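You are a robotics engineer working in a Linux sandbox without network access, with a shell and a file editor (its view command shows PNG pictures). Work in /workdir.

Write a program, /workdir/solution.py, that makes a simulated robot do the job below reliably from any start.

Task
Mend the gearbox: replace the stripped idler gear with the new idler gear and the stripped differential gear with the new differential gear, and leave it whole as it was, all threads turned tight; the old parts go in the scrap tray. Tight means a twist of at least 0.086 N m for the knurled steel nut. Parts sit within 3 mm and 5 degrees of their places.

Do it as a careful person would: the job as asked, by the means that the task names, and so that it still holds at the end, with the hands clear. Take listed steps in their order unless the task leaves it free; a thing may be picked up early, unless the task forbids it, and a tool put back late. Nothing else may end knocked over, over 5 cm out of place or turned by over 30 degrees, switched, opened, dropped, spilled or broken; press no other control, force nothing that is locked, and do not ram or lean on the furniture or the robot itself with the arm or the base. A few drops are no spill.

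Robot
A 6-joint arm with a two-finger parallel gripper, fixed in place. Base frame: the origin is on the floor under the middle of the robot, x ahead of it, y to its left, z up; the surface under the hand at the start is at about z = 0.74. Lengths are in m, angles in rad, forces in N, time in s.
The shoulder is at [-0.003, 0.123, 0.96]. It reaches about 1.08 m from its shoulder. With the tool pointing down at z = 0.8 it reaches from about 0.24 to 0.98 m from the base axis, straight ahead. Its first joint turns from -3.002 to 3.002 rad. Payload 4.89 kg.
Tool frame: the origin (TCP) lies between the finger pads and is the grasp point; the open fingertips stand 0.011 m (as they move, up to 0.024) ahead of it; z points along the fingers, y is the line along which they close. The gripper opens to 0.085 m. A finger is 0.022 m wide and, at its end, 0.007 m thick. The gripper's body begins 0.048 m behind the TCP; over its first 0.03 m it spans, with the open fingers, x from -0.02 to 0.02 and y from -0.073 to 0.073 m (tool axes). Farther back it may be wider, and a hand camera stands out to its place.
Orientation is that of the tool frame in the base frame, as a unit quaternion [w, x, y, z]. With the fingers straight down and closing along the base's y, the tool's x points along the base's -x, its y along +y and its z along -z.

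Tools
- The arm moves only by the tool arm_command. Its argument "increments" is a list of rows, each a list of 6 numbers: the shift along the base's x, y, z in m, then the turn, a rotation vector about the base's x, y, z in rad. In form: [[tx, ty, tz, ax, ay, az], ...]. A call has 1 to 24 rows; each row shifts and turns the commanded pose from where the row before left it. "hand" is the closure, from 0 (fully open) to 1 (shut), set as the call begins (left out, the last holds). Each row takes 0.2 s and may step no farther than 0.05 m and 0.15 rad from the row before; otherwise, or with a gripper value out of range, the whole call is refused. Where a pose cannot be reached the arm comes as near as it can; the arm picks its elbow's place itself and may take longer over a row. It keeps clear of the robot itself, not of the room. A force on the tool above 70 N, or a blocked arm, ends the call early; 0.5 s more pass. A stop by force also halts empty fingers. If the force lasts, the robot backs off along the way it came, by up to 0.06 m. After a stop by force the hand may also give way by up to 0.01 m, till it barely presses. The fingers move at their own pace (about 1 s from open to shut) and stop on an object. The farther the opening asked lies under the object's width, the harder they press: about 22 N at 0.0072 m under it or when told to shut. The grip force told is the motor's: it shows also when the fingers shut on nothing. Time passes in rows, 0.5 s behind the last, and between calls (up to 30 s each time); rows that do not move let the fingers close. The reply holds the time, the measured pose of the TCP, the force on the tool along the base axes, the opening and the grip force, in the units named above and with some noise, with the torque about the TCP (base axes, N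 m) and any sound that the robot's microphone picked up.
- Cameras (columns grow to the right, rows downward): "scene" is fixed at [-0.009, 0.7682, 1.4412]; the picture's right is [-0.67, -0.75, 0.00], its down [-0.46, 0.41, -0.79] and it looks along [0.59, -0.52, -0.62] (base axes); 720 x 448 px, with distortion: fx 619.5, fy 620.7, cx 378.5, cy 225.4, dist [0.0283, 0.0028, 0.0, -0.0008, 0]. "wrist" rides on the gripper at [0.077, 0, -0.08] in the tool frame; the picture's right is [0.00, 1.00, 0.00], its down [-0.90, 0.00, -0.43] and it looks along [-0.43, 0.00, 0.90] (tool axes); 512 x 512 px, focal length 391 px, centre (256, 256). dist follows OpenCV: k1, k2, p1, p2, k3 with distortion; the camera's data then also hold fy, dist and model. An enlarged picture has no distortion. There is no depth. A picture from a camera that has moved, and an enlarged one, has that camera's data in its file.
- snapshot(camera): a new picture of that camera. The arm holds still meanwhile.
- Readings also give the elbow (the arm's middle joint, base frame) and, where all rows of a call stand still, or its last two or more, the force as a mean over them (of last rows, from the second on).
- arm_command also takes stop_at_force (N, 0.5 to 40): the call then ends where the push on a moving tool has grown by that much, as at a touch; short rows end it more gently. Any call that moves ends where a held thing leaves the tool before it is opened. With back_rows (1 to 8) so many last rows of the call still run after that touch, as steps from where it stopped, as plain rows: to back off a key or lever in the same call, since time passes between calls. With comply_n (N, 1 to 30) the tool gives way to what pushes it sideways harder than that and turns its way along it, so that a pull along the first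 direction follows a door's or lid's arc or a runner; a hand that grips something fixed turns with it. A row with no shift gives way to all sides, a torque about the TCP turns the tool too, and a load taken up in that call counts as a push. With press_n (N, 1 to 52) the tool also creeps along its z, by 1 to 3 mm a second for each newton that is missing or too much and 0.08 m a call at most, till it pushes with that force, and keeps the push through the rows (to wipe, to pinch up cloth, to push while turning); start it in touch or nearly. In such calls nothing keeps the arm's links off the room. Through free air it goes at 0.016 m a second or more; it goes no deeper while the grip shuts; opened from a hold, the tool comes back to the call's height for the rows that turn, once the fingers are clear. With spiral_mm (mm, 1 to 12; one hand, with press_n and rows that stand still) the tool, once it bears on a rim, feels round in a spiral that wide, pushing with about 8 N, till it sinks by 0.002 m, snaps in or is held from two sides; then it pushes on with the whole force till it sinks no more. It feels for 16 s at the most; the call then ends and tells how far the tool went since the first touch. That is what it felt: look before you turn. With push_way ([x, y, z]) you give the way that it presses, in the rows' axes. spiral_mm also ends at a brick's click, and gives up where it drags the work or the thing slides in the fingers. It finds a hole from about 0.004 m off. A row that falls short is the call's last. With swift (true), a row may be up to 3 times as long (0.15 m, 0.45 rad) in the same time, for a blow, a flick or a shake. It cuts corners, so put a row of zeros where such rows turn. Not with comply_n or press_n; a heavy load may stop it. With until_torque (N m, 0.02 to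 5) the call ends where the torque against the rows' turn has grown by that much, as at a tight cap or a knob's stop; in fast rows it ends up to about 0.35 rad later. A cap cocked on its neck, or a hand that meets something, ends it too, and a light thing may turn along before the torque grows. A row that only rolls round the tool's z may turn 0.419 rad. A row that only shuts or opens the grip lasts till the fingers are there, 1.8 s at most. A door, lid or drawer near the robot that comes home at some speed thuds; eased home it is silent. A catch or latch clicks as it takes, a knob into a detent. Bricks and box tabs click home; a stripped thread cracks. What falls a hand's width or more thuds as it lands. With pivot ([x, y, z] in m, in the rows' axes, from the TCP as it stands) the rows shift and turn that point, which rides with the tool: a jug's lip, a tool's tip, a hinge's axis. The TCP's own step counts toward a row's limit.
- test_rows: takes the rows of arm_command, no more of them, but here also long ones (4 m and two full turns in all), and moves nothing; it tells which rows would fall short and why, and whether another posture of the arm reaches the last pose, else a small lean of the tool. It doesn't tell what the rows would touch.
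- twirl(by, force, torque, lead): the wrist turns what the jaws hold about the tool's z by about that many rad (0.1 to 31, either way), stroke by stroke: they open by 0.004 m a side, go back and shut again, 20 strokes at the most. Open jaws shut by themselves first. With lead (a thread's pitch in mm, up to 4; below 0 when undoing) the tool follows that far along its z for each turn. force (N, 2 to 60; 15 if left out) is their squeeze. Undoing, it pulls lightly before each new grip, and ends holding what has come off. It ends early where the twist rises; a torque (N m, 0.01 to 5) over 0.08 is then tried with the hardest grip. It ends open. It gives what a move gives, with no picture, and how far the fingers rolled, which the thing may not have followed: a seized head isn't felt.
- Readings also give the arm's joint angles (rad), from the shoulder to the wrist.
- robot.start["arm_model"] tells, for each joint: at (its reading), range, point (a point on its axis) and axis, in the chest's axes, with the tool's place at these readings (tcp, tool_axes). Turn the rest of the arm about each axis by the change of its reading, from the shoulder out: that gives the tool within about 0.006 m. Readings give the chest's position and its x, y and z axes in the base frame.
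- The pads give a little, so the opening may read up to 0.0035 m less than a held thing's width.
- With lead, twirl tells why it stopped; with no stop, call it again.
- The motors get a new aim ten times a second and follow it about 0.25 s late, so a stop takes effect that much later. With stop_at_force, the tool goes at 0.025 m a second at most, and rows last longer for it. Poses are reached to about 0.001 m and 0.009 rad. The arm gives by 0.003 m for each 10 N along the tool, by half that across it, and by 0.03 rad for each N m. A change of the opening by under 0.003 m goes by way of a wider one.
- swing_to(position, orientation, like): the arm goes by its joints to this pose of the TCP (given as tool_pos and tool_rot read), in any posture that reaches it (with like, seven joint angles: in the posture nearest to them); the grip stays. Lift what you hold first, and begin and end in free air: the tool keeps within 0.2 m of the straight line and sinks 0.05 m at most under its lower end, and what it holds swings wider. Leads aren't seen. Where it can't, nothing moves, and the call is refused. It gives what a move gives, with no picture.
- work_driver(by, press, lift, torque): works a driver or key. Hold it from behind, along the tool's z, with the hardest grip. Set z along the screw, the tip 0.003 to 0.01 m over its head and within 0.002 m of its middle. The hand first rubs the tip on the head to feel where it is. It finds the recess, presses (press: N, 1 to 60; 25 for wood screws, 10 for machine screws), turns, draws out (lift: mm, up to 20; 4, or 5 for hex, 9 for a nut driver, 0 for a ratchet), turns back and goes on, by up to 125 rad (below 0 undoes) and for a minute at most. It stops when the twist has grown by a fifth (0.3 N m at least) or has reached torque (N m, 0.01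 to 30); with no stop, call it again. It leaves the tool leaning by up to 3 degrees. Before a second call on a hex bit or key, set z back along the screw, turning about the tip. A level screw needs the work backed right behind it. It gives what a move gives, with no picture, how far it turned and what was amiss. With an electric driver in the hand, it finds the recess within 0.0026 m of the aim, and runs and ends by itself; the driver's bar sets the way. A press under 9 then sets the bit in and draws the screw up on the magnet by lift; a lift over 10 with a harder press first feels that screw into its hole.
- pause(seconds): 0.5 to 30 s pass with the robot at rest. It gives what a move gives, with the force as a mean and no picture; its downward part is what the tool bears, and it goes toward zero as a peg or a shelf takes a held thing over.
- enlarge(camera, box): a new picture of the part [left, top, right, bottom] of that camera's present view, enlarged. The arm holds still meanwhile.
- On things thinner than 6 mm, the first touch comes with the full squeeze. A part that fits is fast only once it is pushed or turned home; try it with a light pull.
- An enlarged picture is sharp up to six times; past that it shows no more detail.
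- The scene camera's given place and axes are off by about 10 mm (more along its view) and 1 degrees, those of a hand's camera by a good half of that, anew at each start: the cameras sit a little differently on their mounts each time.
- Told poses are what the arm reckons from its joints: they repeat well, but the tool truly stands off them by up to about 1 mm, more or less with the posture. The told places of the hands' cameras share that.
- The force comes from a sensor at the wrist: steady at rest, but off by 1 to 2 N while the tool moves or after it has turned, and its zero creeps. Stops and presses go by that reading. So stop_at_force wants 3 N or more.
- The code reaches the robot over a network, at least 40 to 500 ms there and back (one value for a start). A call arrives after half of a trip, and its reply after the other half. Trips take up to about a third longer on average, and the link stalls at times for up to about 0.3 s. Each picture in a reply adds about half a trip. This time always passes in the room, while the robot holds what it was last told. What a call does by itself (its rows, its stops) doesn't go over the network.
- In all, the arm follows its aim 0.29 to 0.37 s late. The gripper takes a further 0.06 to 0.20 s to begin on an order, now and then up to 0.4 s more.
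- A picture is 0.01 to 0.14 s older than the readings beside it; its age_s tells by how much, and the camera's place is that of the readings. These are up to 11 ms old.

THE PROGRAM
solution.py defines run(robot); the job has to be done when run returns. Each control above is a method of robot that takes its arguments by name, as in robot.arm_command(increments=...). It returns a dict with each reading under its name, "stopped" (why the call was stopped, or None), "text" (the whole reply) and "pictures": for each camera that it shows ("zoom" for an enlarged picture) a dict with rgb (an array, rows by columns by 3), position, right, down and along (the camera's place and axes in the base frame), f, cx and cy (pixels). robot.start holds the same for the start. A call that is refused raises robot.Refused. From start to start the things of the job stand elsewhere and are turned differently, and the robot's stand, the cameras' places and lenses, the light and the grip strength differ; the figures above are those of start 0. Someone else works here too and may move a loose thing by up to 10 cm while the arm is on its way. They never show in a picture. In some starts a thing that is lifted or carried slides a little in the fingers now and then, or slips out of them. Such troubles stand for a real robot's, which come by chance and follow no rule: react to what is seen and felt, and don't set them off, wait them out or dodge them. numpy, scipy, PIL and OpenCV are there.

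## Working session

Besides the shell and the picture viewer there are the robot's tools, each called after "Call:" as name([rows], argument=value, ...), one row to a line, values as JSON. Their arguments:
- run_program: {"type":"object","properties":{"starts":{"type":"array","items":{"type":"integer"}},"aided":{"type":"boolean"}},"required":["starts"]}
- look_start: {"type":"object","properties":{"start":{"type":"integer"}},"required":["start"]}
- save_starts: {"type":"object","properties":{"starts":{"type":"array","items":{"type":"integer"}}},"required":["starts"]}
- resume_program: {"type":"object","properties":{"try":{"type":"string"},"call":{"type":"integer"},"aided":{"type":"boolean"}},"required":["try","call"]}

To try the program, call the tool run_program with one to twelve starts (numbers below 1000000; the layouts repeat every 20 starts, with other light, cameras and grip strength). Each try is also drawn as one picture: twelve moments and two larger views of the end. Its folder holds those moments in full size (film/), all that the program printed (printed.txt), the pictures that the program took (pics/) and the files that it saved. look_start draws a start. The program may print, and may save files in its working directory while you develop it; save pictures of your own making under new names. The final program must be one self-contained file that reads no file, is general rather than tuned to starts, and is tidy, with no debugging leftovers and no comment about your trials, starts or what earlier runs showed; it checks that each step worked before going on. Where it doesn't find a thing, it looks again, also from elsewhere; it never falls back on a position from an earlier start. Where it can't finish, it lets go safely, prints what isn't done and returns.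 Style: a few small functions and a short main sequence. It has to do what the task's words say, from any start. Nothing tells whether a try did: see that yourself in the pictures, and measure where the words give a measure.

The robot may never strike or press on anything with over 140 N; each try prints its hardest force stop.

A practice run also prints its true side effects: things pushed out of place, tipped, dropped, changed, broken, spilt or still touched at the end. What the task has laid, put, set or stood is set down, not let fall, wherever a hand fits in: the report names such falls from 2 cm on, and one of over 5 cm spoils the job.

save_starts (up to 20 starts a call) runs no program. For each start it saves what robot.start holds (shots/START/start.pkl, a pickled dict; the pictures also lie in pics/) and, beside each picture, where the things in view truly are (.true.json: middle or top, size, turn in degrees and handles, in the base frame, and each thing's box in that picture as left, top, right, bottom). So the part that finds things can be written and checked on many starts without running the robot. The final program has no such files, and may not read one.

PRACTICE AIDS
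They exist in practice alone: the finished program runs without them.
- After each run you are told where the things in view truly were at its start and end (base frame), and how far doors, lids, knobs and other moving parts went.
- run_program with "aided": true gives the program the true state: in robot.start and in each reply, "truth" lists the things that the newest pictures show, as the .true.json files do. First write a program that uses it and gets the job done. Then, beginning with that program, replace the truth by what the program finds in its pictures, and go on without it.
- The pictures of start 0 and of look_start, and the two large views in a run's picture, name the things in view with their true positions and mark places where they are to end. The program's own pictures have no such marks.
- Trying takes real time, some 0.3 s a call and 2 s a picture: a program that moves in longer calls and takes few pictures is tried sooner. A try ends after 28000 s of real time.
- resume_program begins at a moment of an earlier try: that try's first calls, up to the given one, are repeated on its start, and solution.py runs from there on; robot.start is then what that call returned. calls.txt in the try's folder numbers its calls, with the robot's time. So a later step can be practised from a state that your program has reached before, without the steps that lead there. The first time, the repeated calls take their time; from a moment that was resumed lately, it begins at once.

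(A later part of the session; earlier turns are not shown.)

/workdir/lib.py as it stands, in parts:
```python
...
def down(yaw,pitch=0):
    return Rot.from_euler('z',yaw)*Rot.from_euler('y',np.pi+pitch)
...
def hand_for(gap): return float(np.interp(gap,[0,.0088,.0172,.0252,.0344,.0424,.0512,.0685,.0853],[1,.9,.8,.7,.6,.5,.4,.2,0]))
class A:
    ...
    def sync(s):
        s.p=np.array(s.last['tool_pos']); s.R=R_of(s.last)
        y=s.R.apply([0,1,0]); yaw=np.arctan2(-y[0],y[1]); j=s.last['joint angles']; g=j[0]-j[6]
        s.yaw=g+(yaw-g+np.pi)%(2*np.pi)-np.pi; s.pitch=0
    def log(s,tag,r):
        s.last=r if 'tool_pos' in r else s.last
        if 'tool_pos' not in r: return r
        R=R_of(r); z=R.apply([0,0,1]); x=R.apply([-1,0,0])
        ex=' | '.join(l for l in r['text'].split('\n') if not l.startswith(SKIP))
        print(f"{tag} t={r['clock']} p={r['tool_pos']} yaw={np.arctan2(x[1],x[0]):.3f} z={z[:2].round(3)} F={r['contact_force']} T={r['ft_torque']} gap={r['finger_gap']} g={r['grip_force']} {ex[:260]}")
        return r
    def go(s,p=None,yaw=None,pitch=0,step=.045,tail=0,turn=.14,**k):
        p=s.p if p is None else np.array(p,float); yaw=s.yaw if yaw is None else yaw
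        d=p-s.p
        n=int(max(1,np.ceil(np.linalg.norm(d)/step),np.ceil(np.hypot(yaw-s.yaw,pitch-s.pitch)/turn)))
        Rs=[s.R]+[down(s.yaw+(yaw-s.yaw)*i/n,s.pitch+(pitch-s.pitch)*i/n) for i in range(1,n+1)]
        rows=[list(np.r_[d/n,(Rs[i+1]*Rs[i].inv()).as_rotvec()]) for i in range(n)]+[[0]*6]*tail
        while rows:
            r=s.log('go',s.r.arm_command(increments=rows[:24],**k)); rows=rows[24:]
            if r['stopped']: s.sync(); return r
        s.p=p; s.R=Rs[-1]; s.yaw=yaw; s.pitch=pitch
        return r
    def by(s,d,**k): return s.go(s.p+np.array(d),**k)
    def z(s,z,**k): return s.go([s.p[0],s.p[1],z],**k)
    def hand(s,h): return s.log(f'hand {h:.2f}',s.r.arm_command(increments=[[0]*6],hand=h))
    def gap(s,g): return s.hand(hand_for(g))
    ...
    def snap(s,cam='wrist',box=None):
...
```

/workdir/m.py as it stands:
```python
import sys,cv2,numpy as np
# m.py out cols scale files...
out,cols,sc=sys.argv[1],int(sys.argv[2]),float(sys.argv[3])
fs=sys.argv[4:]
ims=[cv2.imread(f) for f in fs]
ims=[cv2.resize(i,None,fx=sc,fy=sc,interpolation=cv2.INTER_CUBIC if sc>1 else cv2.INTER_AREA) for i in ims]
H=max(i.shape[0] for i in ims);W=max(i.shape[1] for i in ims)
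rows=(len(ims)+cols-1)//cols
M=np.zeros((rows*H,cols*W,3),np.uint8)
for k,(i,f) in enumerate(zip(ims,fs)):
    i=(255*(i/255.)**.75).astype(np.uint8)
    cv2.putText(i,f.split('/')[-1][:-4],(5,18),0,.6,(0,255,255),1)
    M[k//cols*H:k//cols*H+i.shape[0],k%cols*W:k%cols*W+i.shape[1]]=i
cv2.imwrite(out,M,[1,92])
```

Call:
resume_program(try="runs/004_start0", call=65, aided=true)

```text
start 0: the program ran to its end; ended at 706 s after 138 calls; force stops 0; side effects: gb case was pushed out of place; picture: runs/005_start0/film.png
truly, at the start (base frame, m): idler gear middle [0.468, 0.348, 0.756], turned -77.0 degrees; differential gear middle [0.347, 0.22, 0.754], turned -14.0 degrees; gearbox cover middle [0.544, 0.319, 0.772], turned -90.0 degrees; spur gear middle [0.544, 0.357, 0.8], turned -90.0 degrees; knurled steel nut middle [0.544, 0.385, 0.787], turned -90.0 degrees; knurled steel nut middle [0.544, 0.253, 0.787], turned -90.0 degrees; knurled steel nut middle [0.544, 0.357, 0.811], turned -90.0 degrees; stripped differential gear middle [0.544, 0.295, 0.777], turned -90.0 degrees; scrap top [0.604, 0.531, 0.753], turned -90.0 degrees; gearbox case middle [0.544, 0.321, 0.782], turned -90.0 degrees; gearbox board middle [0.569, 0.316, 0.747], turned -90.0 degrees; scrap tray middle [0.604, 0.531, 0.76], turned -90.0 degrees
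truly, at the end (base frame, m): idler gear middle [0.469, 0.347, 0.756], turned -77.0 degrees; differential gear middle [0.347, 0.22, 0.754], turned -14.0 degrees; gearbox cover middle [0.614, 0.084, 0.772], turned -90.0 degrees; spur gear middle [0.504, 0.097, 0.754], turned -90.0 degrees; knurled steel nut middle [0.614, 0.15, 0.787], turned -89.0 degrees; knurled steel nut middle [0.544, 0.178, 0.755], turned -95.0 degrees; knurled steel nut middle [0.492, 0.178, 0.755], turned -106.0 degrees; stripped differential gear middle [0.615, 0.061, 0.777], turned -89.0 degrees; scrap top [0.611, 0.529, 0.753], turned -90.0 degrees; gearbox board middle [0.57, 0.315, 0.747], turned -90.0 degrees; scrap tray middle [0.611, 0.529, 0.76], turned -90.0 degrees; gearbox case middle [0.614, 0.086, 0.782], turned -89.0 degrees; gearbox leaflet middle [0.844, 0.314, 0.873], turned -81.0 degrees
=0.0 g=16.6 
go t=663.1 p=[0.6046, 0.5492, 0.7806] yaw=1.568 z=[-0.001  0.004] F=[0.2, -0.1, 0.5] T=[0.04, 0.04, -0.01] gap=0.0 g=16.6 
hand 0.65 t=665.5 p=[0.6046, 0.5492, 0.7806] yaw=1.568 z=[-0.001  0.004] F=[0.2, 0.3, 0.4] T=[-0.02, 0.03, 0.0] gap=0.03 g=0.1 mean force: [0.25, 0.05, 0.27]
go t=667.0 p=[0.6045, 0.549, 0.8641] yaw=1.568 z=[-0.001  0.004] F=[-0.1, 0.4, -0.5] T=[-0.06, -0.02, -0.03] gap=0.03 g=0.1 
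go t=669.9 p=[0.5442, 0.331, 0.8642] yaw=1.568 z=[-0.001  0.007] F=[-0.1, 0.6, 0.0] T=[-0.09, -0.02, -0.01] gap=0.0399 g=0.1 
go t=672.6 p=[0.5445, 0.3314, 0.8137] yaw=1.568 z=[-0.003  0.008] F=[-0.4, 0.0, 0.2] T=[0.0, -0.06, -0.01] gap=0.0399 g=0.1 
go t=675.0 p=[0.5444, 0.3312, 0.7887] yaw=1.568 z=[-0.003  0.008] F=[0.3, -0.2, 0.3] T=[0.03, 0.06, 0.01] gap=0.0399 g=0.1 
hand 1.00 t=677.4 p=[0.5444, 0.3312, 0.7888] yaw=1.568 z=[-0.003  0.008] F=[0.4, 0.0, -0.1] T=[0.01, 0.05, 0.01] gap=0.0 g=18.5 mean force: [0.27, 0.01, 0.09]
go t=680.6 p=[0.5442, 0.3313, 0.8644] yaw=1.568 z=[-0.003  0.008] F=[0.6, 0.2, -0.9] T=[-0.03, 0.09, -0.01] gap=0.0 g=17.7 
go t=683.0 p=[0.6042, 0.4997, 0.8645] yaw=1.568 z=[-0.003  0.006] F=[0.0, -0.3, -0.5] T=[0.04, 0.0, 0.01] gap=0.0 g=17.9 
go t=684.5 p=[0.6044, 0.4991, 0.7847] yaw=1.568 z=[-0.001  0.01 ] F=[0.0, -0.1, -0.3] T=[0.03, 0.0, 0.02] gap=0.0 g=18.1 
go t=686.9 p=[0.6044, 0.4988, 0.7776] yaw=1.568 z=[-0.001  0.01 ] F=[1.0, 0.4, 0.5] T=[-0.04, 0.1, -0.01] gap=0.0 g=17.8 stopped in row 8: the force on the tool changed by as much as was asked; the commanded pose now lies on the row's line, as far along as the tool got
hand 0.53 t=689.4 p=[0.6044, 0.4988, 0.7776] yaw=1.568 z=[-0.001  0.01 ] F=[0.3, 0.1, -0.3] T=[-0.03, 0.04, -0.01] gap=0.0399 g=0.0 mean force: [0.45, 0.1, 0.07]
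go t=690.9 p=[0.6038, 0.4992, 0.8651] yaw=1.568 z=[ 0.001 -0.004] F=[0.2, 0.1, -0.9] T=[-0.02, 0.05, -0.02] gap=0.0399 g=0.0 
go t=694.9 p=[0.5448, 0.3202, 0.8649] yaw=0.000 z=[-0.006  0.   ] F=[2.9, 2.3, -2.6] T=[-0.34, 0.44, 0.01] gap=0.0853 g=0.2 
go t=698.4 p=[0.6045, 0.319, 0.85] yaw=-0.001 z=[-0.429 -0.004] F=[3.0, 3.1, -3.0] T=[-0.42, 0.61, 0.19] gap=0.0853 g=0.0 
go t=701.5 p=[0.5442, 0.3193, 0.865] yaw=-0.002 z=[-0.002  0.   ] F=[3.3, 2.0, -2.3] T=[-0.28, 0.5, 0.02] gap=0.0853 g=0.1 
go t=703.3 p=[0.5148, 0.3196, 0.8206] yaw=0.001 z=[ 0.477 -0.002] F=[3.1, 0.7, -1.4] T=[-0.1, 0.32, -0.04] gap=0.0853 g=0.2 
go t=706.2 p=[0.5445, 0.3192, 0.8652] yaw=0.002 z=[ 0.    -0.002] F=[3.5, 1.7, -2.3] T=[-0.24, 0.55, 0.0] gap=0.0853 g=0.1
```

```bash
cd /workdir; cat runs/005_start0/printed.txt | cut -c1-230 | grep -v '^go.*g=0.[0-9] $' | head -120
```

```text
go t=290.4 p=[0.5439, 0.3564, 0.8645] yaw=3.128 z=[ 0.002 -0.006] F=[-3.5, -2.9, 2.5] T=[0.42, -0.54, -0.06] gap=0.0172 g=21.6 
      idler gear [0.468, 0.348, 0.756] yaw -77.0 tilt 0
      differential gear [0.347, 0.22, 0.754] yaw -14.0 tilt 0
      gearbox cover [0.544, 0.319, 0.772] yaw -90.0 tilt 0
      spur gear [0.544, 0.357, 0.8] yaw -90.0 tilt 0
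      knurled steel nut [0.544, 0.385, 0.787] yaw -90.0 tilt 0
      knurled steel nut [0.544, 0.253, 0.787] yaw -90.0 tilt 0
      knurled steel nut [0.544, 0.357, 0.845] yaw 74.0 tilt 1
      stripped differential gear [0.544, 0.295, 0.777] yaw -90.0 tilt 0
      gearbox case [0.544, 0.321, 0.782] yaw -90.0 tilt 0
go t=296.7 p=[0.493, 0.1794, 0.8648] yaw=0.006 z=[-0.002  0.004] F=[0.2, 0.6, -0.5] T=[-0.08, 0.04, -0.01] gap=0.0172 g=21.5 
go t=298.1 p=[0.4928, 0.1787, 0.781] yaw=-0.002 z=[0.    0.004] F=[0.4, 0.3, -0.3] T=[-0.06, 0.04, -0.02] gap=0.0172 g=21.8 
go t=300.3 p=[0.493, 0.179, 0.7746] yaw=0.000 z=[0.    0.004] F=[-0.2, 0.2, 0.3] T=[-0.02, -0.04, 0.02] gap=0.0172 g=21.6 stopped in row 7: the force on the tool changed by as much as was asked; the commanded pose now lies on the 
      knurled steel nut [0.492, 0.18, 0.755] yaw -105.0 tilt 0
hand 0.53 t=302.6 p=[0.493, 0.179, 0.7746] yaw=0.000 z=[0.    0.004] F=[0.1, -0.1, 0.4] T=[0.03, 0.02, 0.02] gap=0.0397 g=0.0 mean force: [-0.02, -0.03, 0.32]
      spur gear [0.544, 0.357, 0.8] yaw -90.0 tilt 1
hand 1.00 t=316.0 p=[0.5449, 0.357, 0.8156] yaw=1.568 z=[ 0.004 -0.001] F=[-0.2, 0.2, -0.5] T=[-0.05, -0.01, 0.0] gap=0.0531 g=21.6 mean force: [0.02, 0.17, -0.4]
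go t=318.6 p=[0.5445, 0.357, 0.8648] yaw=1.568 z=[ 0.004 -0.001] F=[-0.4, 0.0, -1.4] T=[-0.01, -0.05, -0.03] gap=0.0531 g=22.0 
      spur gear [0.544, 0.357, 0.849] yaw -90.0 tilt 1
go t=321.4 p=[0.5048, 0.0989, 0.8644] yaw=1.568 z=[ 0.001 -0.001] F=[-0.3, 0.2, -0.7] T=[-0.03, -0.06, -0.02] gap=0.0531 g=21.8 
go t=322.8 p=[0.5043, 0.0984, 0.7762] yaw=1.568 z=[ 0.001 -0.001] F=[-0.1, -0.3, -0.4] T=[0.04, -0.01, -0.01] gap=0.0531 g=21.7 
go t=325.0 p=[0.5045, 0.0986, 0.7699] yaw=1.568 z=[ 0.001 -0.001] F=[0.1, 0.0, 0.5] T=[0.01, 0.0, -0.02] gap=0.0531 g=21.8 stopped in row 7: the force on the tool changed by as much as was asked; the commanded pose now lies on the
      spur gear [0.504, 0.099, 0.755] yaw -90.0 tilt 1
hand 0.18 t=327.2 p=[0.5045, 0.0986, 0.7699] yaw=1.568 z=[ 0.001 -0.001] F=[-0.1, 0.1, -0.4] T=[-0.01, -0.01, -0.03] gap=0.0693 g=0.1 mean force: [-0.19, -0.05, -0.18]
      spur gear [0.504, 0.099, 0.754] yaw -90.0 tilt 0
twirl {'by': -31, 'lead': -0.7} t=406.0 p=[0.5439, 0.2528, 0.8101] yaw=2.794 z=[-0.005 -0.007] F=[-3.8, -3.1, 2.5] T=[0.44, -0.56, -0.05] gap=0.0279 g=0.0 mean force: [-3.65, -3.0, 2.36] | fingers rolled: -15.359 | strokes: 6
twirl {'by': -31, 'lead': -0.7} t=482.4 p=[0.5449, 0.2527, 0.8121] yaw=2.792 z=[-0.01  -0.021] F=[-3.9, -3.1, 2.0] T=[0.46, -0.55, -0.06] gap=0.0279 g=0.1 mean force: [-3.9, -3.07, 2.2] | fingers rolled: -15.708 | strokes: 6
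twirl {'by': -31, 'lead': -0.7} t=528.8 p=[0.5457, 0.2529, 0.8187] yaw=2.957 z=[-0.01  -0.023] F=[-3.7, -2.4, 1.8] T=[0.36, -0.53, -0.03] gap=0.0181 g=22.0 fingers rolled: -9.599 | strokes: 4 | stopped: it has come off its thread 
go t=531.0 p=[0.5453, 0.2529, 0.8652] yaw=2.959 z=[-0.002  0.004] F=[-4.3, -2.6, 1.8] T=[0.38, -0.61, -0.06] gap=0.0181 g=22.1 
      knurled steel nut [0.544, 0.254, 0.843] yaw 75.0 tilt 1
go t=537.1 p=[0.5433, 0.1788, 0.865] yaw=0.006 z=[0.004 0.   ] F=[-0.1, 0.6, -0.7] T=[-0.08, 0.01, -0.01] gap=0.0181 g=22.0 
go t=538.6 p=[0.5433, 0.1782, 0.7818] yaw=0.006 z=[0.004 0.   ] F=[0.1, -0.2, -0.1] T=[0.02, 0.04, 0.02] gap=0.0181 g=22.4 
go t=540.5 p=[0.5434, 0.178, 0.7773] yaw=0.006 z=[0.004 0.   ] F=[-0.1, 0.5, 0.2] T=[-0.04, -0.03, 0.0] gap=0.0181 g=21.8 stopped in row 5: the force on the tool changed by as much as was asked; the commanded pose now lies on the 
      knurled steel nut [0.544, 0.179, 0.755] yaw -95.0 tilt 1
hand 0.53 t=542.7 p=[0.5434, 0.178, 0.7773] yaw=0.006 z=[0.004 0.   ] F=[-0.3, 0.1, 0.0] T=[0.01, -0.04, 0.0] gap=0.0399 g=0.1 mean force: [-0.21, 0.13, -0.1]
      knurled steel nut [0.544, 0.179, 0.755] yaw -95.0 tilt 0
twirl {'by': -31, 'lead': -0.7} t=582.9 p=[0.5295, 0.382, 0.8084] yaw=-2.762 z=[-0.009 -0.026] F=[-0.8, -1.3, -0.2] T=[0.19, -0.11, -0.02] gap=0.0 g=18.3 mean force: [-0.97, -1.0, -0.14] | fingers rolled: -1.588 | strokes: 3 | sto
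go t=585.2 p=[0.5292, 0.3817, 0.8649] yaw=-2.761 z=[ 0.004 -0.001] F=[-1.5, -0.6, 0.1] T=[0.08, -0.21, -0.02] gap=0.0 g=18.4 
      idler gear [0.473, 0.347, 0.756] yaw -77.0 tilt 0
      gearbox cover [0.549, 0.319, 0.772] yaw -90.0 tilt 0
      spur gear [0.507, 0.098, 0.754] yaw -90.0 tilt 0
      knurled steel nut [0.549, 0.384, 0.787] yaw -88.0 tilt 0
      knurled steel nut [0.547, 0.178, 0.755] yaw -95.0 tilt 0
      knurled steel nut [0.496, 0.179, 0.755] yaw -106.0 tilt 0
      stripped differential gear [0.549, 0.295, 0.777] yaw -90.0 tilt 0
      gearbox case [0.549, 0.32, 0.782] yaw -90.0 tilt 0
go t=591.7 p=[0.5893, 0.1946, 0.8653] yaw=0.271 z=[-0.003  0.004] F=[2.1, 2.1, -2.2] T=[-0.3, 0.33, 0.02] gap=0.0 g=18.3 
go t=593.2 p=[0.5948, 0.1789, 0.8653] yaw=-0.002 z=[0.    0.004] F=[2.0, 2.3, -2.6] T=[-0.34, 0.32, 0.04] gap=0.0 g=17.4 
go t=594.7 p=[0.5947, 0.1789, 0.781] yaw=-0.002 z=[-0.002  0.004] F=[2.4, 2.3, -2.0] T=[-0.34, 0.37, 0.04] gap=0.0 g=17.9 
go t=597.1 p=[0.5948, 0.1788, 0.7735] yaw=-0.002 z=[0.    0.004] F=[0.1, 0.1, 1.2] T=[-0.01, -0.01, 0.0] gap=0.0 g=18.0 stopped in row 8: the force on the tool changed by as much as was asked; the commanded pose now lies on the ro
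hand 0.53 t=599.5 p=[0.5947, 0.1788, 0.7735] yaw=-0.002 z=[0.    0.004] F=[0.2, 0.1, 0.3] T=[-0.02, 0.04, -0.01] gap=0.0399 g=0.0 mean force: [0.08, 0.13, 0.4]
hand 1.00 t=613.5 p=[0.5481, 0.3339, 0.7903] yaw=1.568 z=[ 0.011 -0.   ] F=[10.0, 0.9, 1.0] T=[0.04, -0.18, -0.01] gap=0.0399 g=21.7 mean force: [8.29, 0.99, 1.21]
      idler gear [0.472, 0.347, 0.756] yaw -77.0 tilt 0
      gearbox cover [0.547, 0.318, 0.772] yaw -91.0 tilt 0
      knurled steel nut [0.548, 0.384, 0.787] yaw -89.0 tilt 0
      knurled steel nut [0.495, 0.179, 0.755] yaw -106.0 tilt 0
      stripped differential gear [0.548, 0.294, 0.777] yaw -90.0 tilt 0
      gearbox case [0.548, 0.32, 0.782] yaw -90.0 tilt 0
go t=617.3 p=[0.5437, 0.334, 0.8644] yaw=1.576 z=[0.001 0.001] F=[0.4, 0.1, -12.3] T=[0.13, 0.04, -0.02] gap=0.0399 g=21.1 
      idler gear [0.469, 0.347, 0.756] yaw -77.0 tilt 0
      gearbox cover [0.543, 0.318, 0.845] yaw -90.0 tilt 2
      spur gear [0.504, 0.097, 0.754] yaw -90.0 tilt 0
      knurled steel nut [0.543, 0.383, 0.862] yaw -88.0 tilt 3
      knurled steel nut [0.544, 0.178, 0.755] yaw -95.0 tilt 0
      knurled steel nut [0.492, 0.178, 0.755] yaw -106.0 tilt 0
      stripped differential gear [0.544, 0.294, 0.847] yaw -90.0 tilt 3
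      gearbox case [0.543, 0.32, 0.854] yaw -90.0 tilt 3
go t=620.0 p=[0.6142, 0.0997, 0.865] yaw=1.576 z=[0.001 0.001] F=[-0.1, 0.5, -11.4] T=[0.04, -0.01, -0.01] gap=0.0399 g=21.5 
go t=621.5 p=[0.6141, 0.0995, 0.7897] yaw=1.578 z=[ 0.001 -0.004] F=[-4.8, 0.3, 13.8] T=[-0.06, 0.25, 0.02] gap=0.0399 g=21.8 
go t=622.5 p=[0.6141, 0.0996, 0.7896] yaw=1.578 z=[ 0.003 -0.008] F=[-0.4, 0.5, -7.1] T=[-0.05, -0.11, -0.07] gap=0.0399 g=21.6 stopped in row 1: the force on the tool changed by as much as was asked; the commanded pose now lies o
      gearbox cover [0.614, 0.085, 0.772] yaw -90.0 tilt 0
      knurled steel nut [0.613, 0.15, 0.787] yaw -89.0 tilt 0
      stripped differential gear [0.615, 0.061, 0.777] yaw -89.0 tilt 0
      gearbox case [0.614, 0.086, 0.783] yaw -89.0 tilt 0
hand 0.30 t=624.7 p=[0.6141, 0.0996, 0.789] yaw=1.578 z=[0.004 0.004] F=[-0.2, 0.0, 0.3] T=[-0.01, -0.03, 0.01] gap=0.0605 g=0.1 mean force: [-0.38, 0.09, -1.81]
      gearbox cover [0.614, 0.084, 0.772] yaw -90.0 tilt 0
      knurled steel nut [0.614, 0.15, 0.787] yaw -89.0 tilt 0
      gearbox case [0.614, 0.086, 0.782] yaw -89.0 tilt 0
hand 1.00 t=652.5 p=[0.5452, 0.2953, 0.8011] yaw=1.568 z=[-0.004  0.004] F=[0.1, 0.3, 0.1] T=[-0.05, 0.02, -0.01] gap=0.0 g=16.7 mean force: [0.2, 0.16, 0.04]
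go t=655.5 p=[0.5443, 0.2951, 0.8648] yaw=1.568 z=[-0.004  0.004] F=[0.5, 0.3, -0.7] T=[-0.02, 0.07, -0.04] gap=0.0 g=16.8 
go t=658.3 p=[0.6041, 0.5489, 0.8645] yaw=1.568 z=[-0.004  0.001] F=[0.2, -0.1, -0.4] T=[0.04, 0.02, -0.01] gap=0.0 g=16.8 
go t=659.8 p=[0.6044, 0.5492, 0.7974] yaw=1.568 z=[-0.003  0.006] F=[0.3, -0.3, -0.6] T=[0.05, 0.04, 0.01] gap=0.0 g=16.6 
go t=663.1 p=[0.6046, 0.5492, 0.7806] yaw=1.568 z=[-0.001  0.004] F=[0.2, -0.1, 0.5] T=[0.04, 0.04, -0.01] gap=0.0 g=16.6 
hand 0.65 t=665.5 p=[0.6046, 0.5492, 0.7806] yaw=1.568 z=[-0.001  0.004] F=[0.2, 0.3, 0.4] T=[-0.02, 0.03, 0.0] gap=0.03 g=0.1 mean force: [0.25, 0.05, 0.27]
hand 1.00 t=677.4 p=[0.5444, 0.3312, 0.7888] yaw=1.568 z=[-0.003  0.008] F=[0.4, 0.0, -0.1] T=[0.01, 0.05, 0.01] gap=0.0 g=18.5 mean force: [0.27, 0.01, 0.09]
go t=680.6 p=[0.5442, 0.3313, 0.8644] yaw=1.568 z=[-0.003  0.008] F=[0.6, 0.2, -0.9] T=[-0.03, 0.09, -0.01] gap=0.0 g=17.7 
go t=683.0 p=[0.6042, 0.4997, 0.8645] yaw=1.568 z=[-0.003  0.006] F=[0.0, -0.3, -0.5] T=[0.04, 0.0, 0.01] gap=0.0 g=17.9 
go t=684.5 p=[0.6044, 0.4991, 0.7847] yaw=1.568 z=[-0.001  0.01 ] F=[0.0, -0.1, -0.3] T=[0.03, 0.0, 0.02] gap=0.0 g=18.1 
go t=686.9 p=[0.6044, 0.4988, 0.7776] yaw=1.568 z=[-0.001  0.01 ] F=[1.0, 0.4, 0.5] T=[-0.04, 0.1, -0.01] gap=0.0 g=17.8 stopped in row 8: the force on the tool changed by as much as was asked; the commanded pose now lies on the r
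hand 0.53 t=689.4 p=[0.6044, 0.4988, 0.7776] yaw=1.568 z=[-0.001  0.01 ] F=[0.3, 0.1, -0.3] T=[-0.03, 0.04, -0.01] gap=0.0399 g=0.0 mean force: [0.45, 0.1, 0.07]
```

```bash
cd /workdir; grep -n 'rolled: -1.588' runs/005_start0/printed.txt; ls runs/005_start0/pics/*.png | xargs -n1 basename | tr '\n' ' '; grep -n twirl runs/005_start0/calls.txt; ls runs/005_start0/film
```

```text
49:twirl {'by': -31, 'lead': -0.7} t=582.9 p=[0.5295, 0.382, 0.8084] yaw=-2.762 z=[-0.009 -0.026] F=[-0.8, -1.3, -0.2] T=[0.19, -0.11, -0.02] gap=0.0 g=18.3 mean force: [-0.97, -1.0, -0.14] | fingers rolled: -1.588 | strokes: 3 | stopped: the grip shut on nothing
089_zoom.png 093_zoom.png 097_wrist.png 099_wrist.png 100_zoom.png 103_zoom.png 105_zoom.png 108_zoom.png 112_zoom.png 115_wrist.png 117_wrist.png 118_zoom.png 122_zoom.png 130_zoom.png 134_zoom.png 137_wrist.png 139_wrist.png 140_zoom.png 143_zoom.png 144_zoom.png 148_zoom.png 153_zoom.png 156_wrist.png 158_wrist.png 159_zoom.png 162_zoom.png 164_wrist.png 166_zoom.png 168_zoom.png 172_zoom.png 175_wrist.png 177_wrist.png 178_zoom.png 179_zoom.png 181_wrist.png 182_zoom.png 185_wrist.png 186_zoom.png 189_wrist.png 190_zoom.png 194_zoom.png 196_zoom.png 198_zoom.png 202_zoom.png 205_wrist.png 207_wrist.png 208_zoom.png 211_zoom.png 213_zoom.png 216_zoom.png 220_zoom.png 223_wrist.png 225_wrist.png 226_zoom.png 227_zoom.png 229_wrist.png 230_zoom.png 233_wrist.png 234_zoom.png 60:60 162.8 s twirl
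61:61 239.3 s twirl
62:62 285.6 s twirl
98:98 406.0 s twirl
99:99 482.4 s twirl
100:100 528.8 s twirl
117:117 582.9 s twirl
00_94s.png
01_163s.png
02_286s.png
03_301s.png
04_319s.png
05_338s.png
06_482s.png
07_529s.png
08_583s.png
09_614s.png
10_681s.png
11_706s.png
```

```bash
cd /workdir; P=runs/005_start0/pics; python3 m.py v/a.jpg 3 .95 $P/{144_zoom,140_zoom,143_zoom,166_zoom,105_zoom,159_zoom}.png
```

```text
(no output)
```

View /workdir/v/a.jpg

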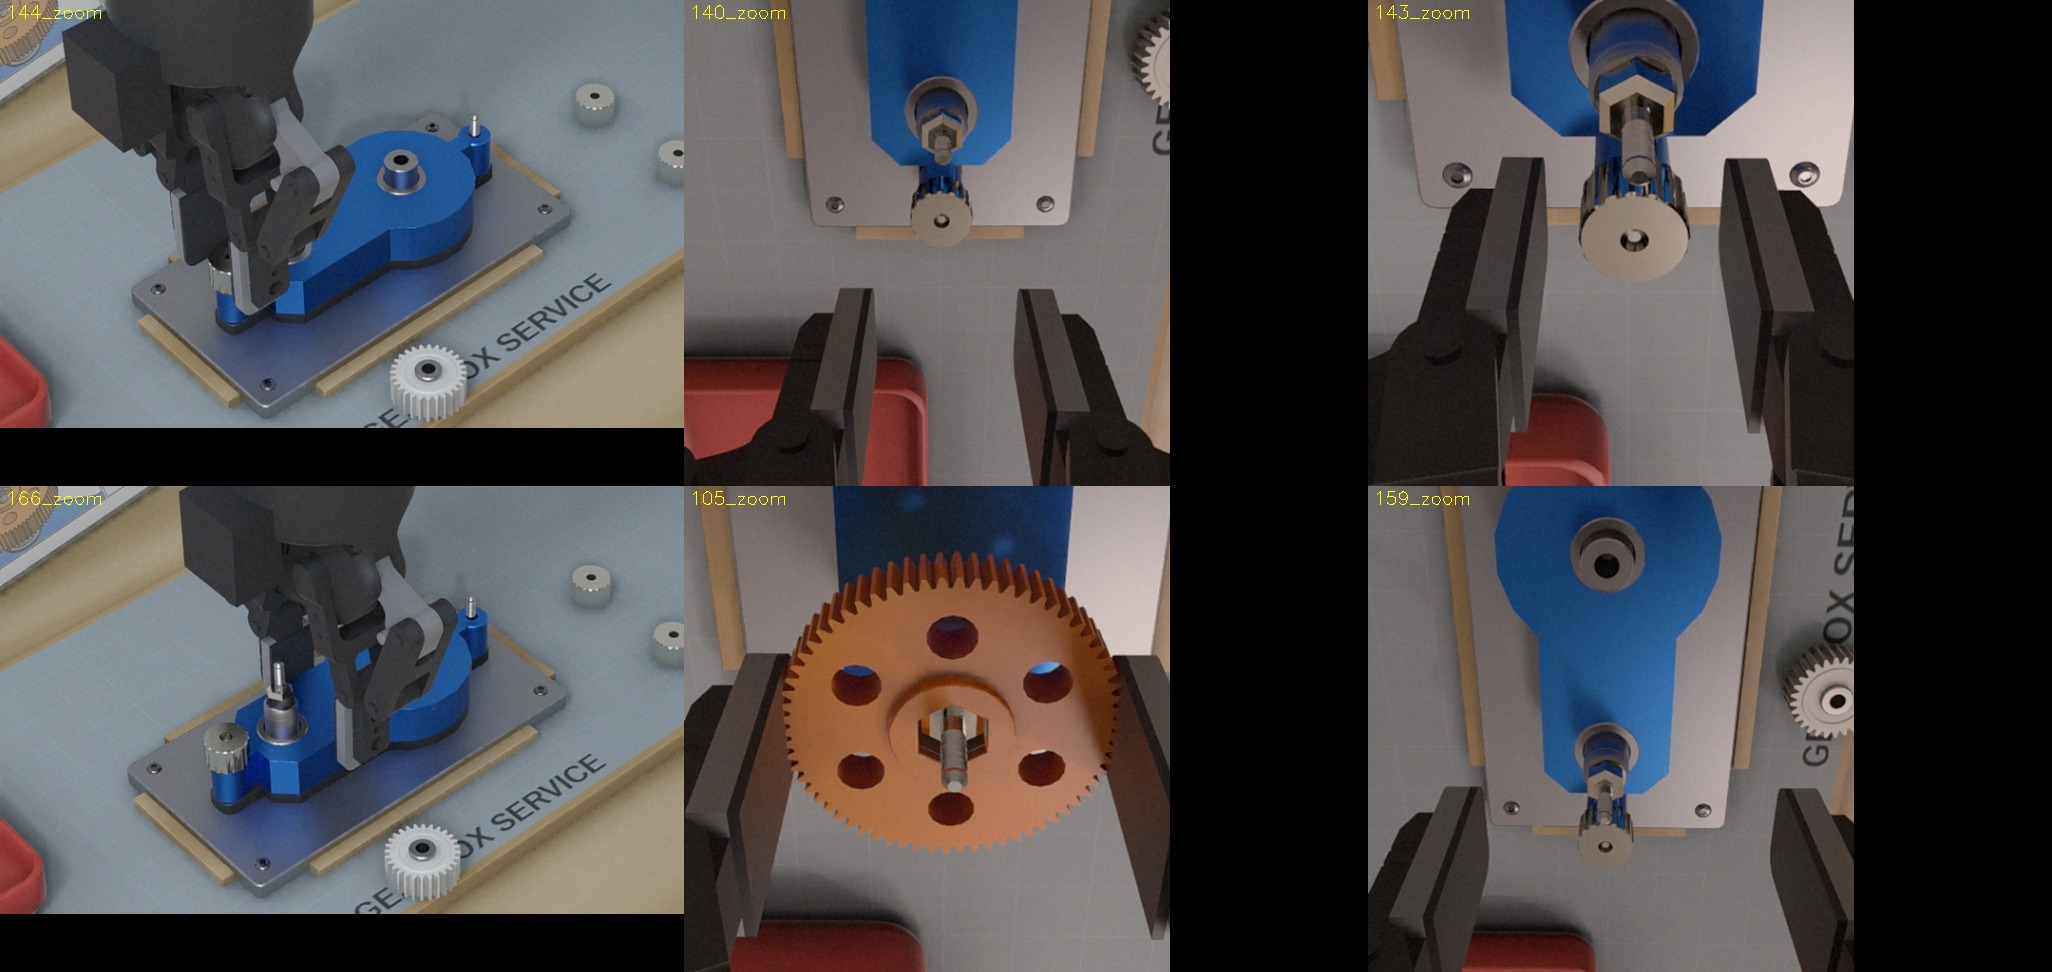

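```bash
cd /workdir; python3 - <<'E'
s=open('lib.py').read()
s=s.replace("""            if r['stopped']: s.sync(); return r
""","""            if r['stopped']:
                q=np.array(r['tool_pos'])
                if yaw==s.yaw and pitch==s.pitch and np.linalg.norm(d)>0: s.p=s.p+d*np.dot(q-s.p,d)/np.dot(d,d); s.R=Rs[-1]
                else: s.sync()
                return r
""")
s+='''    def roll(s,yaw,hand=None,wait=0,dz=0,step=.41,tail=0,**k):
        d=yaw-s.yaw; n=int(np.ceil(abs(d)/step))
        rows=[[0]*6]*wait+[[0,0,0,0,0,d/n]]*n+[[0]*6]*tail
        if dz: rows[wait-1]=[0,0,dz,0,0,0]
        if hand is not None: k['hand']=hand
        r=s.log('roll',s.r.arm_command(increments=rows,**k))
        s.p=s.p+[0,0,dz]
        if r['stopped']:
            p=s.p; s.sync(); s.p=p
        else: s.yaw=yaw
        s.R=down(s.yaw)
        return r
'''
open('lib.py','w').write(s)
E
cat > e1.py <<'E'
O=np.array([.544,.319,0]); H=np.pi/2
def G(u,v,z): return O+np.array([v,u,z])
SC=[290,215,420,330]; IN=[136,230,376,470]
def unscrew(a,lo,hi):
    turned=0
    while turned<7*2*np.pi:
        a.roll(lo,hand=hand_for(.025),wait=2,dz=(hi-lo)/2/np.pi*.0007 if turned else 0)
        a.roll(hi,hand=1,wait=2); turned+=hi-lo
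    r=a.by([0,0,.012],step=.002,stop_at_force=4)
    if r['stopped']: raise SystemExit
def put(a,u,v,z,yaw,gap):
    a.z(.865,step=.02)
    r=a.snap('wrist',IN)
    if a.last['finger_gap']<.005 or a.last['contact_force'][2]<-7: raise SystemExit
    a.go(G(u,v,.865),yaw); a.z(z+.006)
    a.z(z-.01,step=.0015,stop_at_force=3)
    a.gap(gap); a.z(.865); a.snap()
def take(a,u,v,z,yaw,gap):
    a.go(G(u,v,.865),yaw,hand=hand_for(gap)); a.snap('wrist',[106,130,406,430])
    a.z(z+.02); a.z(z,step=.004,stop_at_force=5)
def views(a):
    a.go(G(0,0,.865),0,hand=0); a.snap(); a.snap('wrist',[106,130,406,430]); a.snap('scene',SC)
    a.go(G(0,.06,.85),0,.44); a.snap(); a.snap('wrist',[106,106,406,406])
    a.go(G(0,0,.865),0)
    a.go(G(0,-.03,.82),0,-.5); a.snap(); a.snap('wrist',[106,106,406,406])
    a.go(G(0,0,.865),0)
def run(robot):
    a=A(robot)
    for yaw in (-H,0,H):
        a.go(G(0,0,.90),yaw); a.snap()
    take(a,.038,0,.8315,0,.03); unscrew(a,-2.3,3.0); put(a,-.14,-.05,.775,0,.04)
    take(a,.038,0,.7955+.0205,H,.07); a.hand(1)
    put(a,-.22,-.04,.749+.0215,H,.07)
    take(a,.066,0,.8075,H,.03); unscrew(a,H-.8,H+.8); put(a,-.14,.05,.775,0,.04)
    take(a,-.066,0,.8075,0,.03); unscrew(a,-2.3,3.0); put(a,-.14,0,.775,0,.04)
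    take(a,.014,0,.766+.023,H,.06); a.hand(1); a.snap()
    put(a,-.22,.07,.749+.003+.023,H,.06)
    views(a)
    take(a,-.024,0,.779+.0245,H,.03); a.hand(1); a.snap('wrist',IN)
    put(a,.23,.06,.753+.016+.0245,H,.03)
    take(a,.012,0,.766+.0243,H,.04); a.hand(1); a.snap('wrist',IN)
    put(a,.18,.06,.753+.003+.0243,H,.04)
    views(a)
E
cat lib.py e1.py > solution.py
```

```text
(no output)
```

Call:
run_program(starts=[0], aided=true)

```text
start 0: the program ran to its end; ended at 503 s after 216 calls; force stops 0; side effects: none; picture: runs/006_start0/film.png
truly, at the start (base frame, m): idler gear middle [0.468, 0.348, 0.756], turned -77.0 degrees; differential gear middle [0.347, 0.22, 0.754], turned -14.0 degrees; gearbox cover middle [0.544, 0.319, 0.772], turned -90.0 degrees; spur gear middle [0.544, 0.357, 0.8], turned -90.0 degrees; knurled steel nut middle [0.544, 0.385, 0.787], turned -90.0 degrees; knurled steel nut middle [0.544, 0.253, 0.787], turned -90.0 degrees; knurled steel nut middle [0.544, 0.357, 0.811], turned -90.0 degrees; stripped differential gear middle [0.544, 0.295, 0.777], turned -90.0 degrees; scrap top [0.604, 0.531, 0.753], turned -90.0 degrees; gearbox case middle [0.544, 0.321, 0.782], turned -90.0 degrees; gearbox board middle [0.569, 0.316, 0.747], turned -90.0 degrees; scrap tray middle [0.604, 0.531, 0.76], turned -90.0 degrees
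truly, at the end (base frame, m): idler gear middle [0.467, 0.349, 0.756], turned -77.0 degrees; differential gear middle [0.347, 0.22, 0.754], turned -14.0 degrees; gearbox cover middle [0.613, 0.087, 0.758], turned -90.0 degrees; spur gear middle [0.502, 0.1, 0.754], turned -90.0 degrees; knurled steel nut middle [0.592, 0.181, 0.755], turned 153.0 degrees; knurled steel nut middle [0.541, 0.18, 0.755], turned -65.0 degrees; knurled steel nut middle [0.492, 0.181, 0.755], turned -67.0 degrees; stripped idler gear middle [0.602, 0.503, 0.76], turned -90.0 degrees; stripped differential gear middle [0.602, 0.55, 0.767], turned -90.0 degrees; scrap top [0.603, 0.532, 0.753], turned -90.0 degrees; gearbox case middle [0.543, 0.322, 0.782], turned -90.0 degrees; gearbox board middle [0.568, 0.317, 0.747], turned -90.0 degrees; scrap tray middle [0.603, 0.532, 0.76], turned -90.0 degrees; gearbox leaflet middle [0.844, 0.314, 0.873], turned -81.0 degrees
12]
go t=467.5 p=[0.603, 0.548, 0.8643] yaw=1.578 z=[ 0.    -0.003] F=[-0.5, -0.1, -0.8] T=[0.01, -0.04, -0.03] gap=0.03 g=0.0 
      stripped differential gear [0.602, 0.55, 0.767] yaw -90.0 tilt 0
go t=470.2 p=[0.5427, 0.3303, 0.8651] yaw=1.578 z=[-0.     0.003] F=[-0.4, 0.3, -0.6] T=[-0.04, -0.06, -0.01] gap=0.0399 g=0.0 
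go t=472.2 p=[0.5431, 0.3306, 0.8105] yaw=1.578 z=[-0.001 -0.001] F=[-0.3, -0.1, 0.4] T=[0.01, -0.04, -0.01] gap=0.0399 g=0.2 
go t=474.5 p=[0.5428, 0.3306, 0.7907] yaw=1.578 z=[-0.001 -0.001] F=[0.1, -0.6, -0.3] T=[0.07, 0.02, 0.0] gap=0.0399 g=0.0 
hand 1.00 t=476.2 p=[0.5429, 0.3306, 0.7907] yaw=1.578 z=[-0.001 -0.001] F=[0.9, -0.1, -0.2] T=[0.03, 0.05, 0.0] gap=0.0273 g=21.6 mean force: [0.4, -0.42, 0.09]
      stripped idler gear [0.542, 0.335, 0.77] yaw -90.0 tilt 0
go t=478.6 p=[0.5429, 0.3304, 0.8652] yaw=1.578 z=[-0.001 -0.001] F=[0.3, -0.3, -0.9] T=[0.05, 0.04, -0.01] gap=0.0273 g=22.2 
      stripped idler gear [0.542, 0.335, 0.844] yaw -90.0 tilt 0
go t=481.0 p=[0.6027, 0.4989, 0.8659] yaw=1.578 z=[-0.001 -0.001] F=[0.7, -0.4, -0.7] T=[0.08, 0.09, -0.01] gap=0.0273 g=22.1 
go t=482.4 p=[0.6031, 0.4982, 0.7869] yaw=1.578 z=[-0.001 -0.001] F=[0.2, 0.1, -0.2] T=[-0.02, 0.05, 0.0] gap=0.0273 g=21.7 
go t=484.7 p=[0.6032, 0.4984, 0.7807] yaw=1.578 z=[-0.001 -0.001] F=[0.0, 0.1, 0.3] T=[-0.01, -0.04, 0.01] gap=0.0273 g=22.1 stopped in row 7: the force on the tool changed by as much as was asked; the commanded pose now lies on the row's line, as far along as the tool got
hand 0.53 t=486.2 p=[0.6032, 0.4984, 0.7807] yaw=1.578 z=[-0.001 -0.001] F=[-0.2, -0.1, -0.1] T=[0.0, -0.01, 0.0] gap=0.0403 g=0.0 mean force: [-0.26, -0.07, -0.07]
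go t=487.6 p=[0.6025, 0.4982, 0.8649] yaw=1.578 z=[-0.001 -0.001] F=[-0.1, 0.2, -0.7] T=[-0.05, -0.01, -0.02] gap=0.0403 g=0.0 
      stripped idler gear [0.602, 0.503, 0.76] yaw -90.0 tilt 0
go t=491.6 p=[0.5426, 0.3183, 0.8647] yaw=0.004 z=[-0.002  0.002] F=[2.8, 2.6, -2.5] T=[-0.37, 0.42, 0.02] gap=0.0853 g=0.1 
go t=495.1 p=[0.6025, 0.3179, 0.8499] yaw=0.006 z=[-0.424 -0.003] F=[3.1, 3.3, -3.2] T=[-0.45, 0.62, 0.24] gap=0.0853 g=0.1 
go t=498.0 p=[0.5426, 0.3181, 0.8652] yaw=0.008 z=[-0.004  0.002] F=[3.3, 2.0, -2.4] T=[-0.3, 0.51, 0.02] gap=0.0853 g=0.2 
go t=499.9 p=[0.5134, 0.3179, 0.8201] yaw=0.007 z=[0.475 0.001] F=[3.1, 0.7, -1.0] T=[-0.09, 0.34, 0.0] gap=0.0853 g=0.1 
go t=502.8 p=[0.5427, 0.3188, 0.8649] yaw=0.008 z=[-0.     0.002] F=[2.8, 2.0, -2.9] T=[-0.29, 0.42, 0.02] gap=0.0853 g=0.0
```

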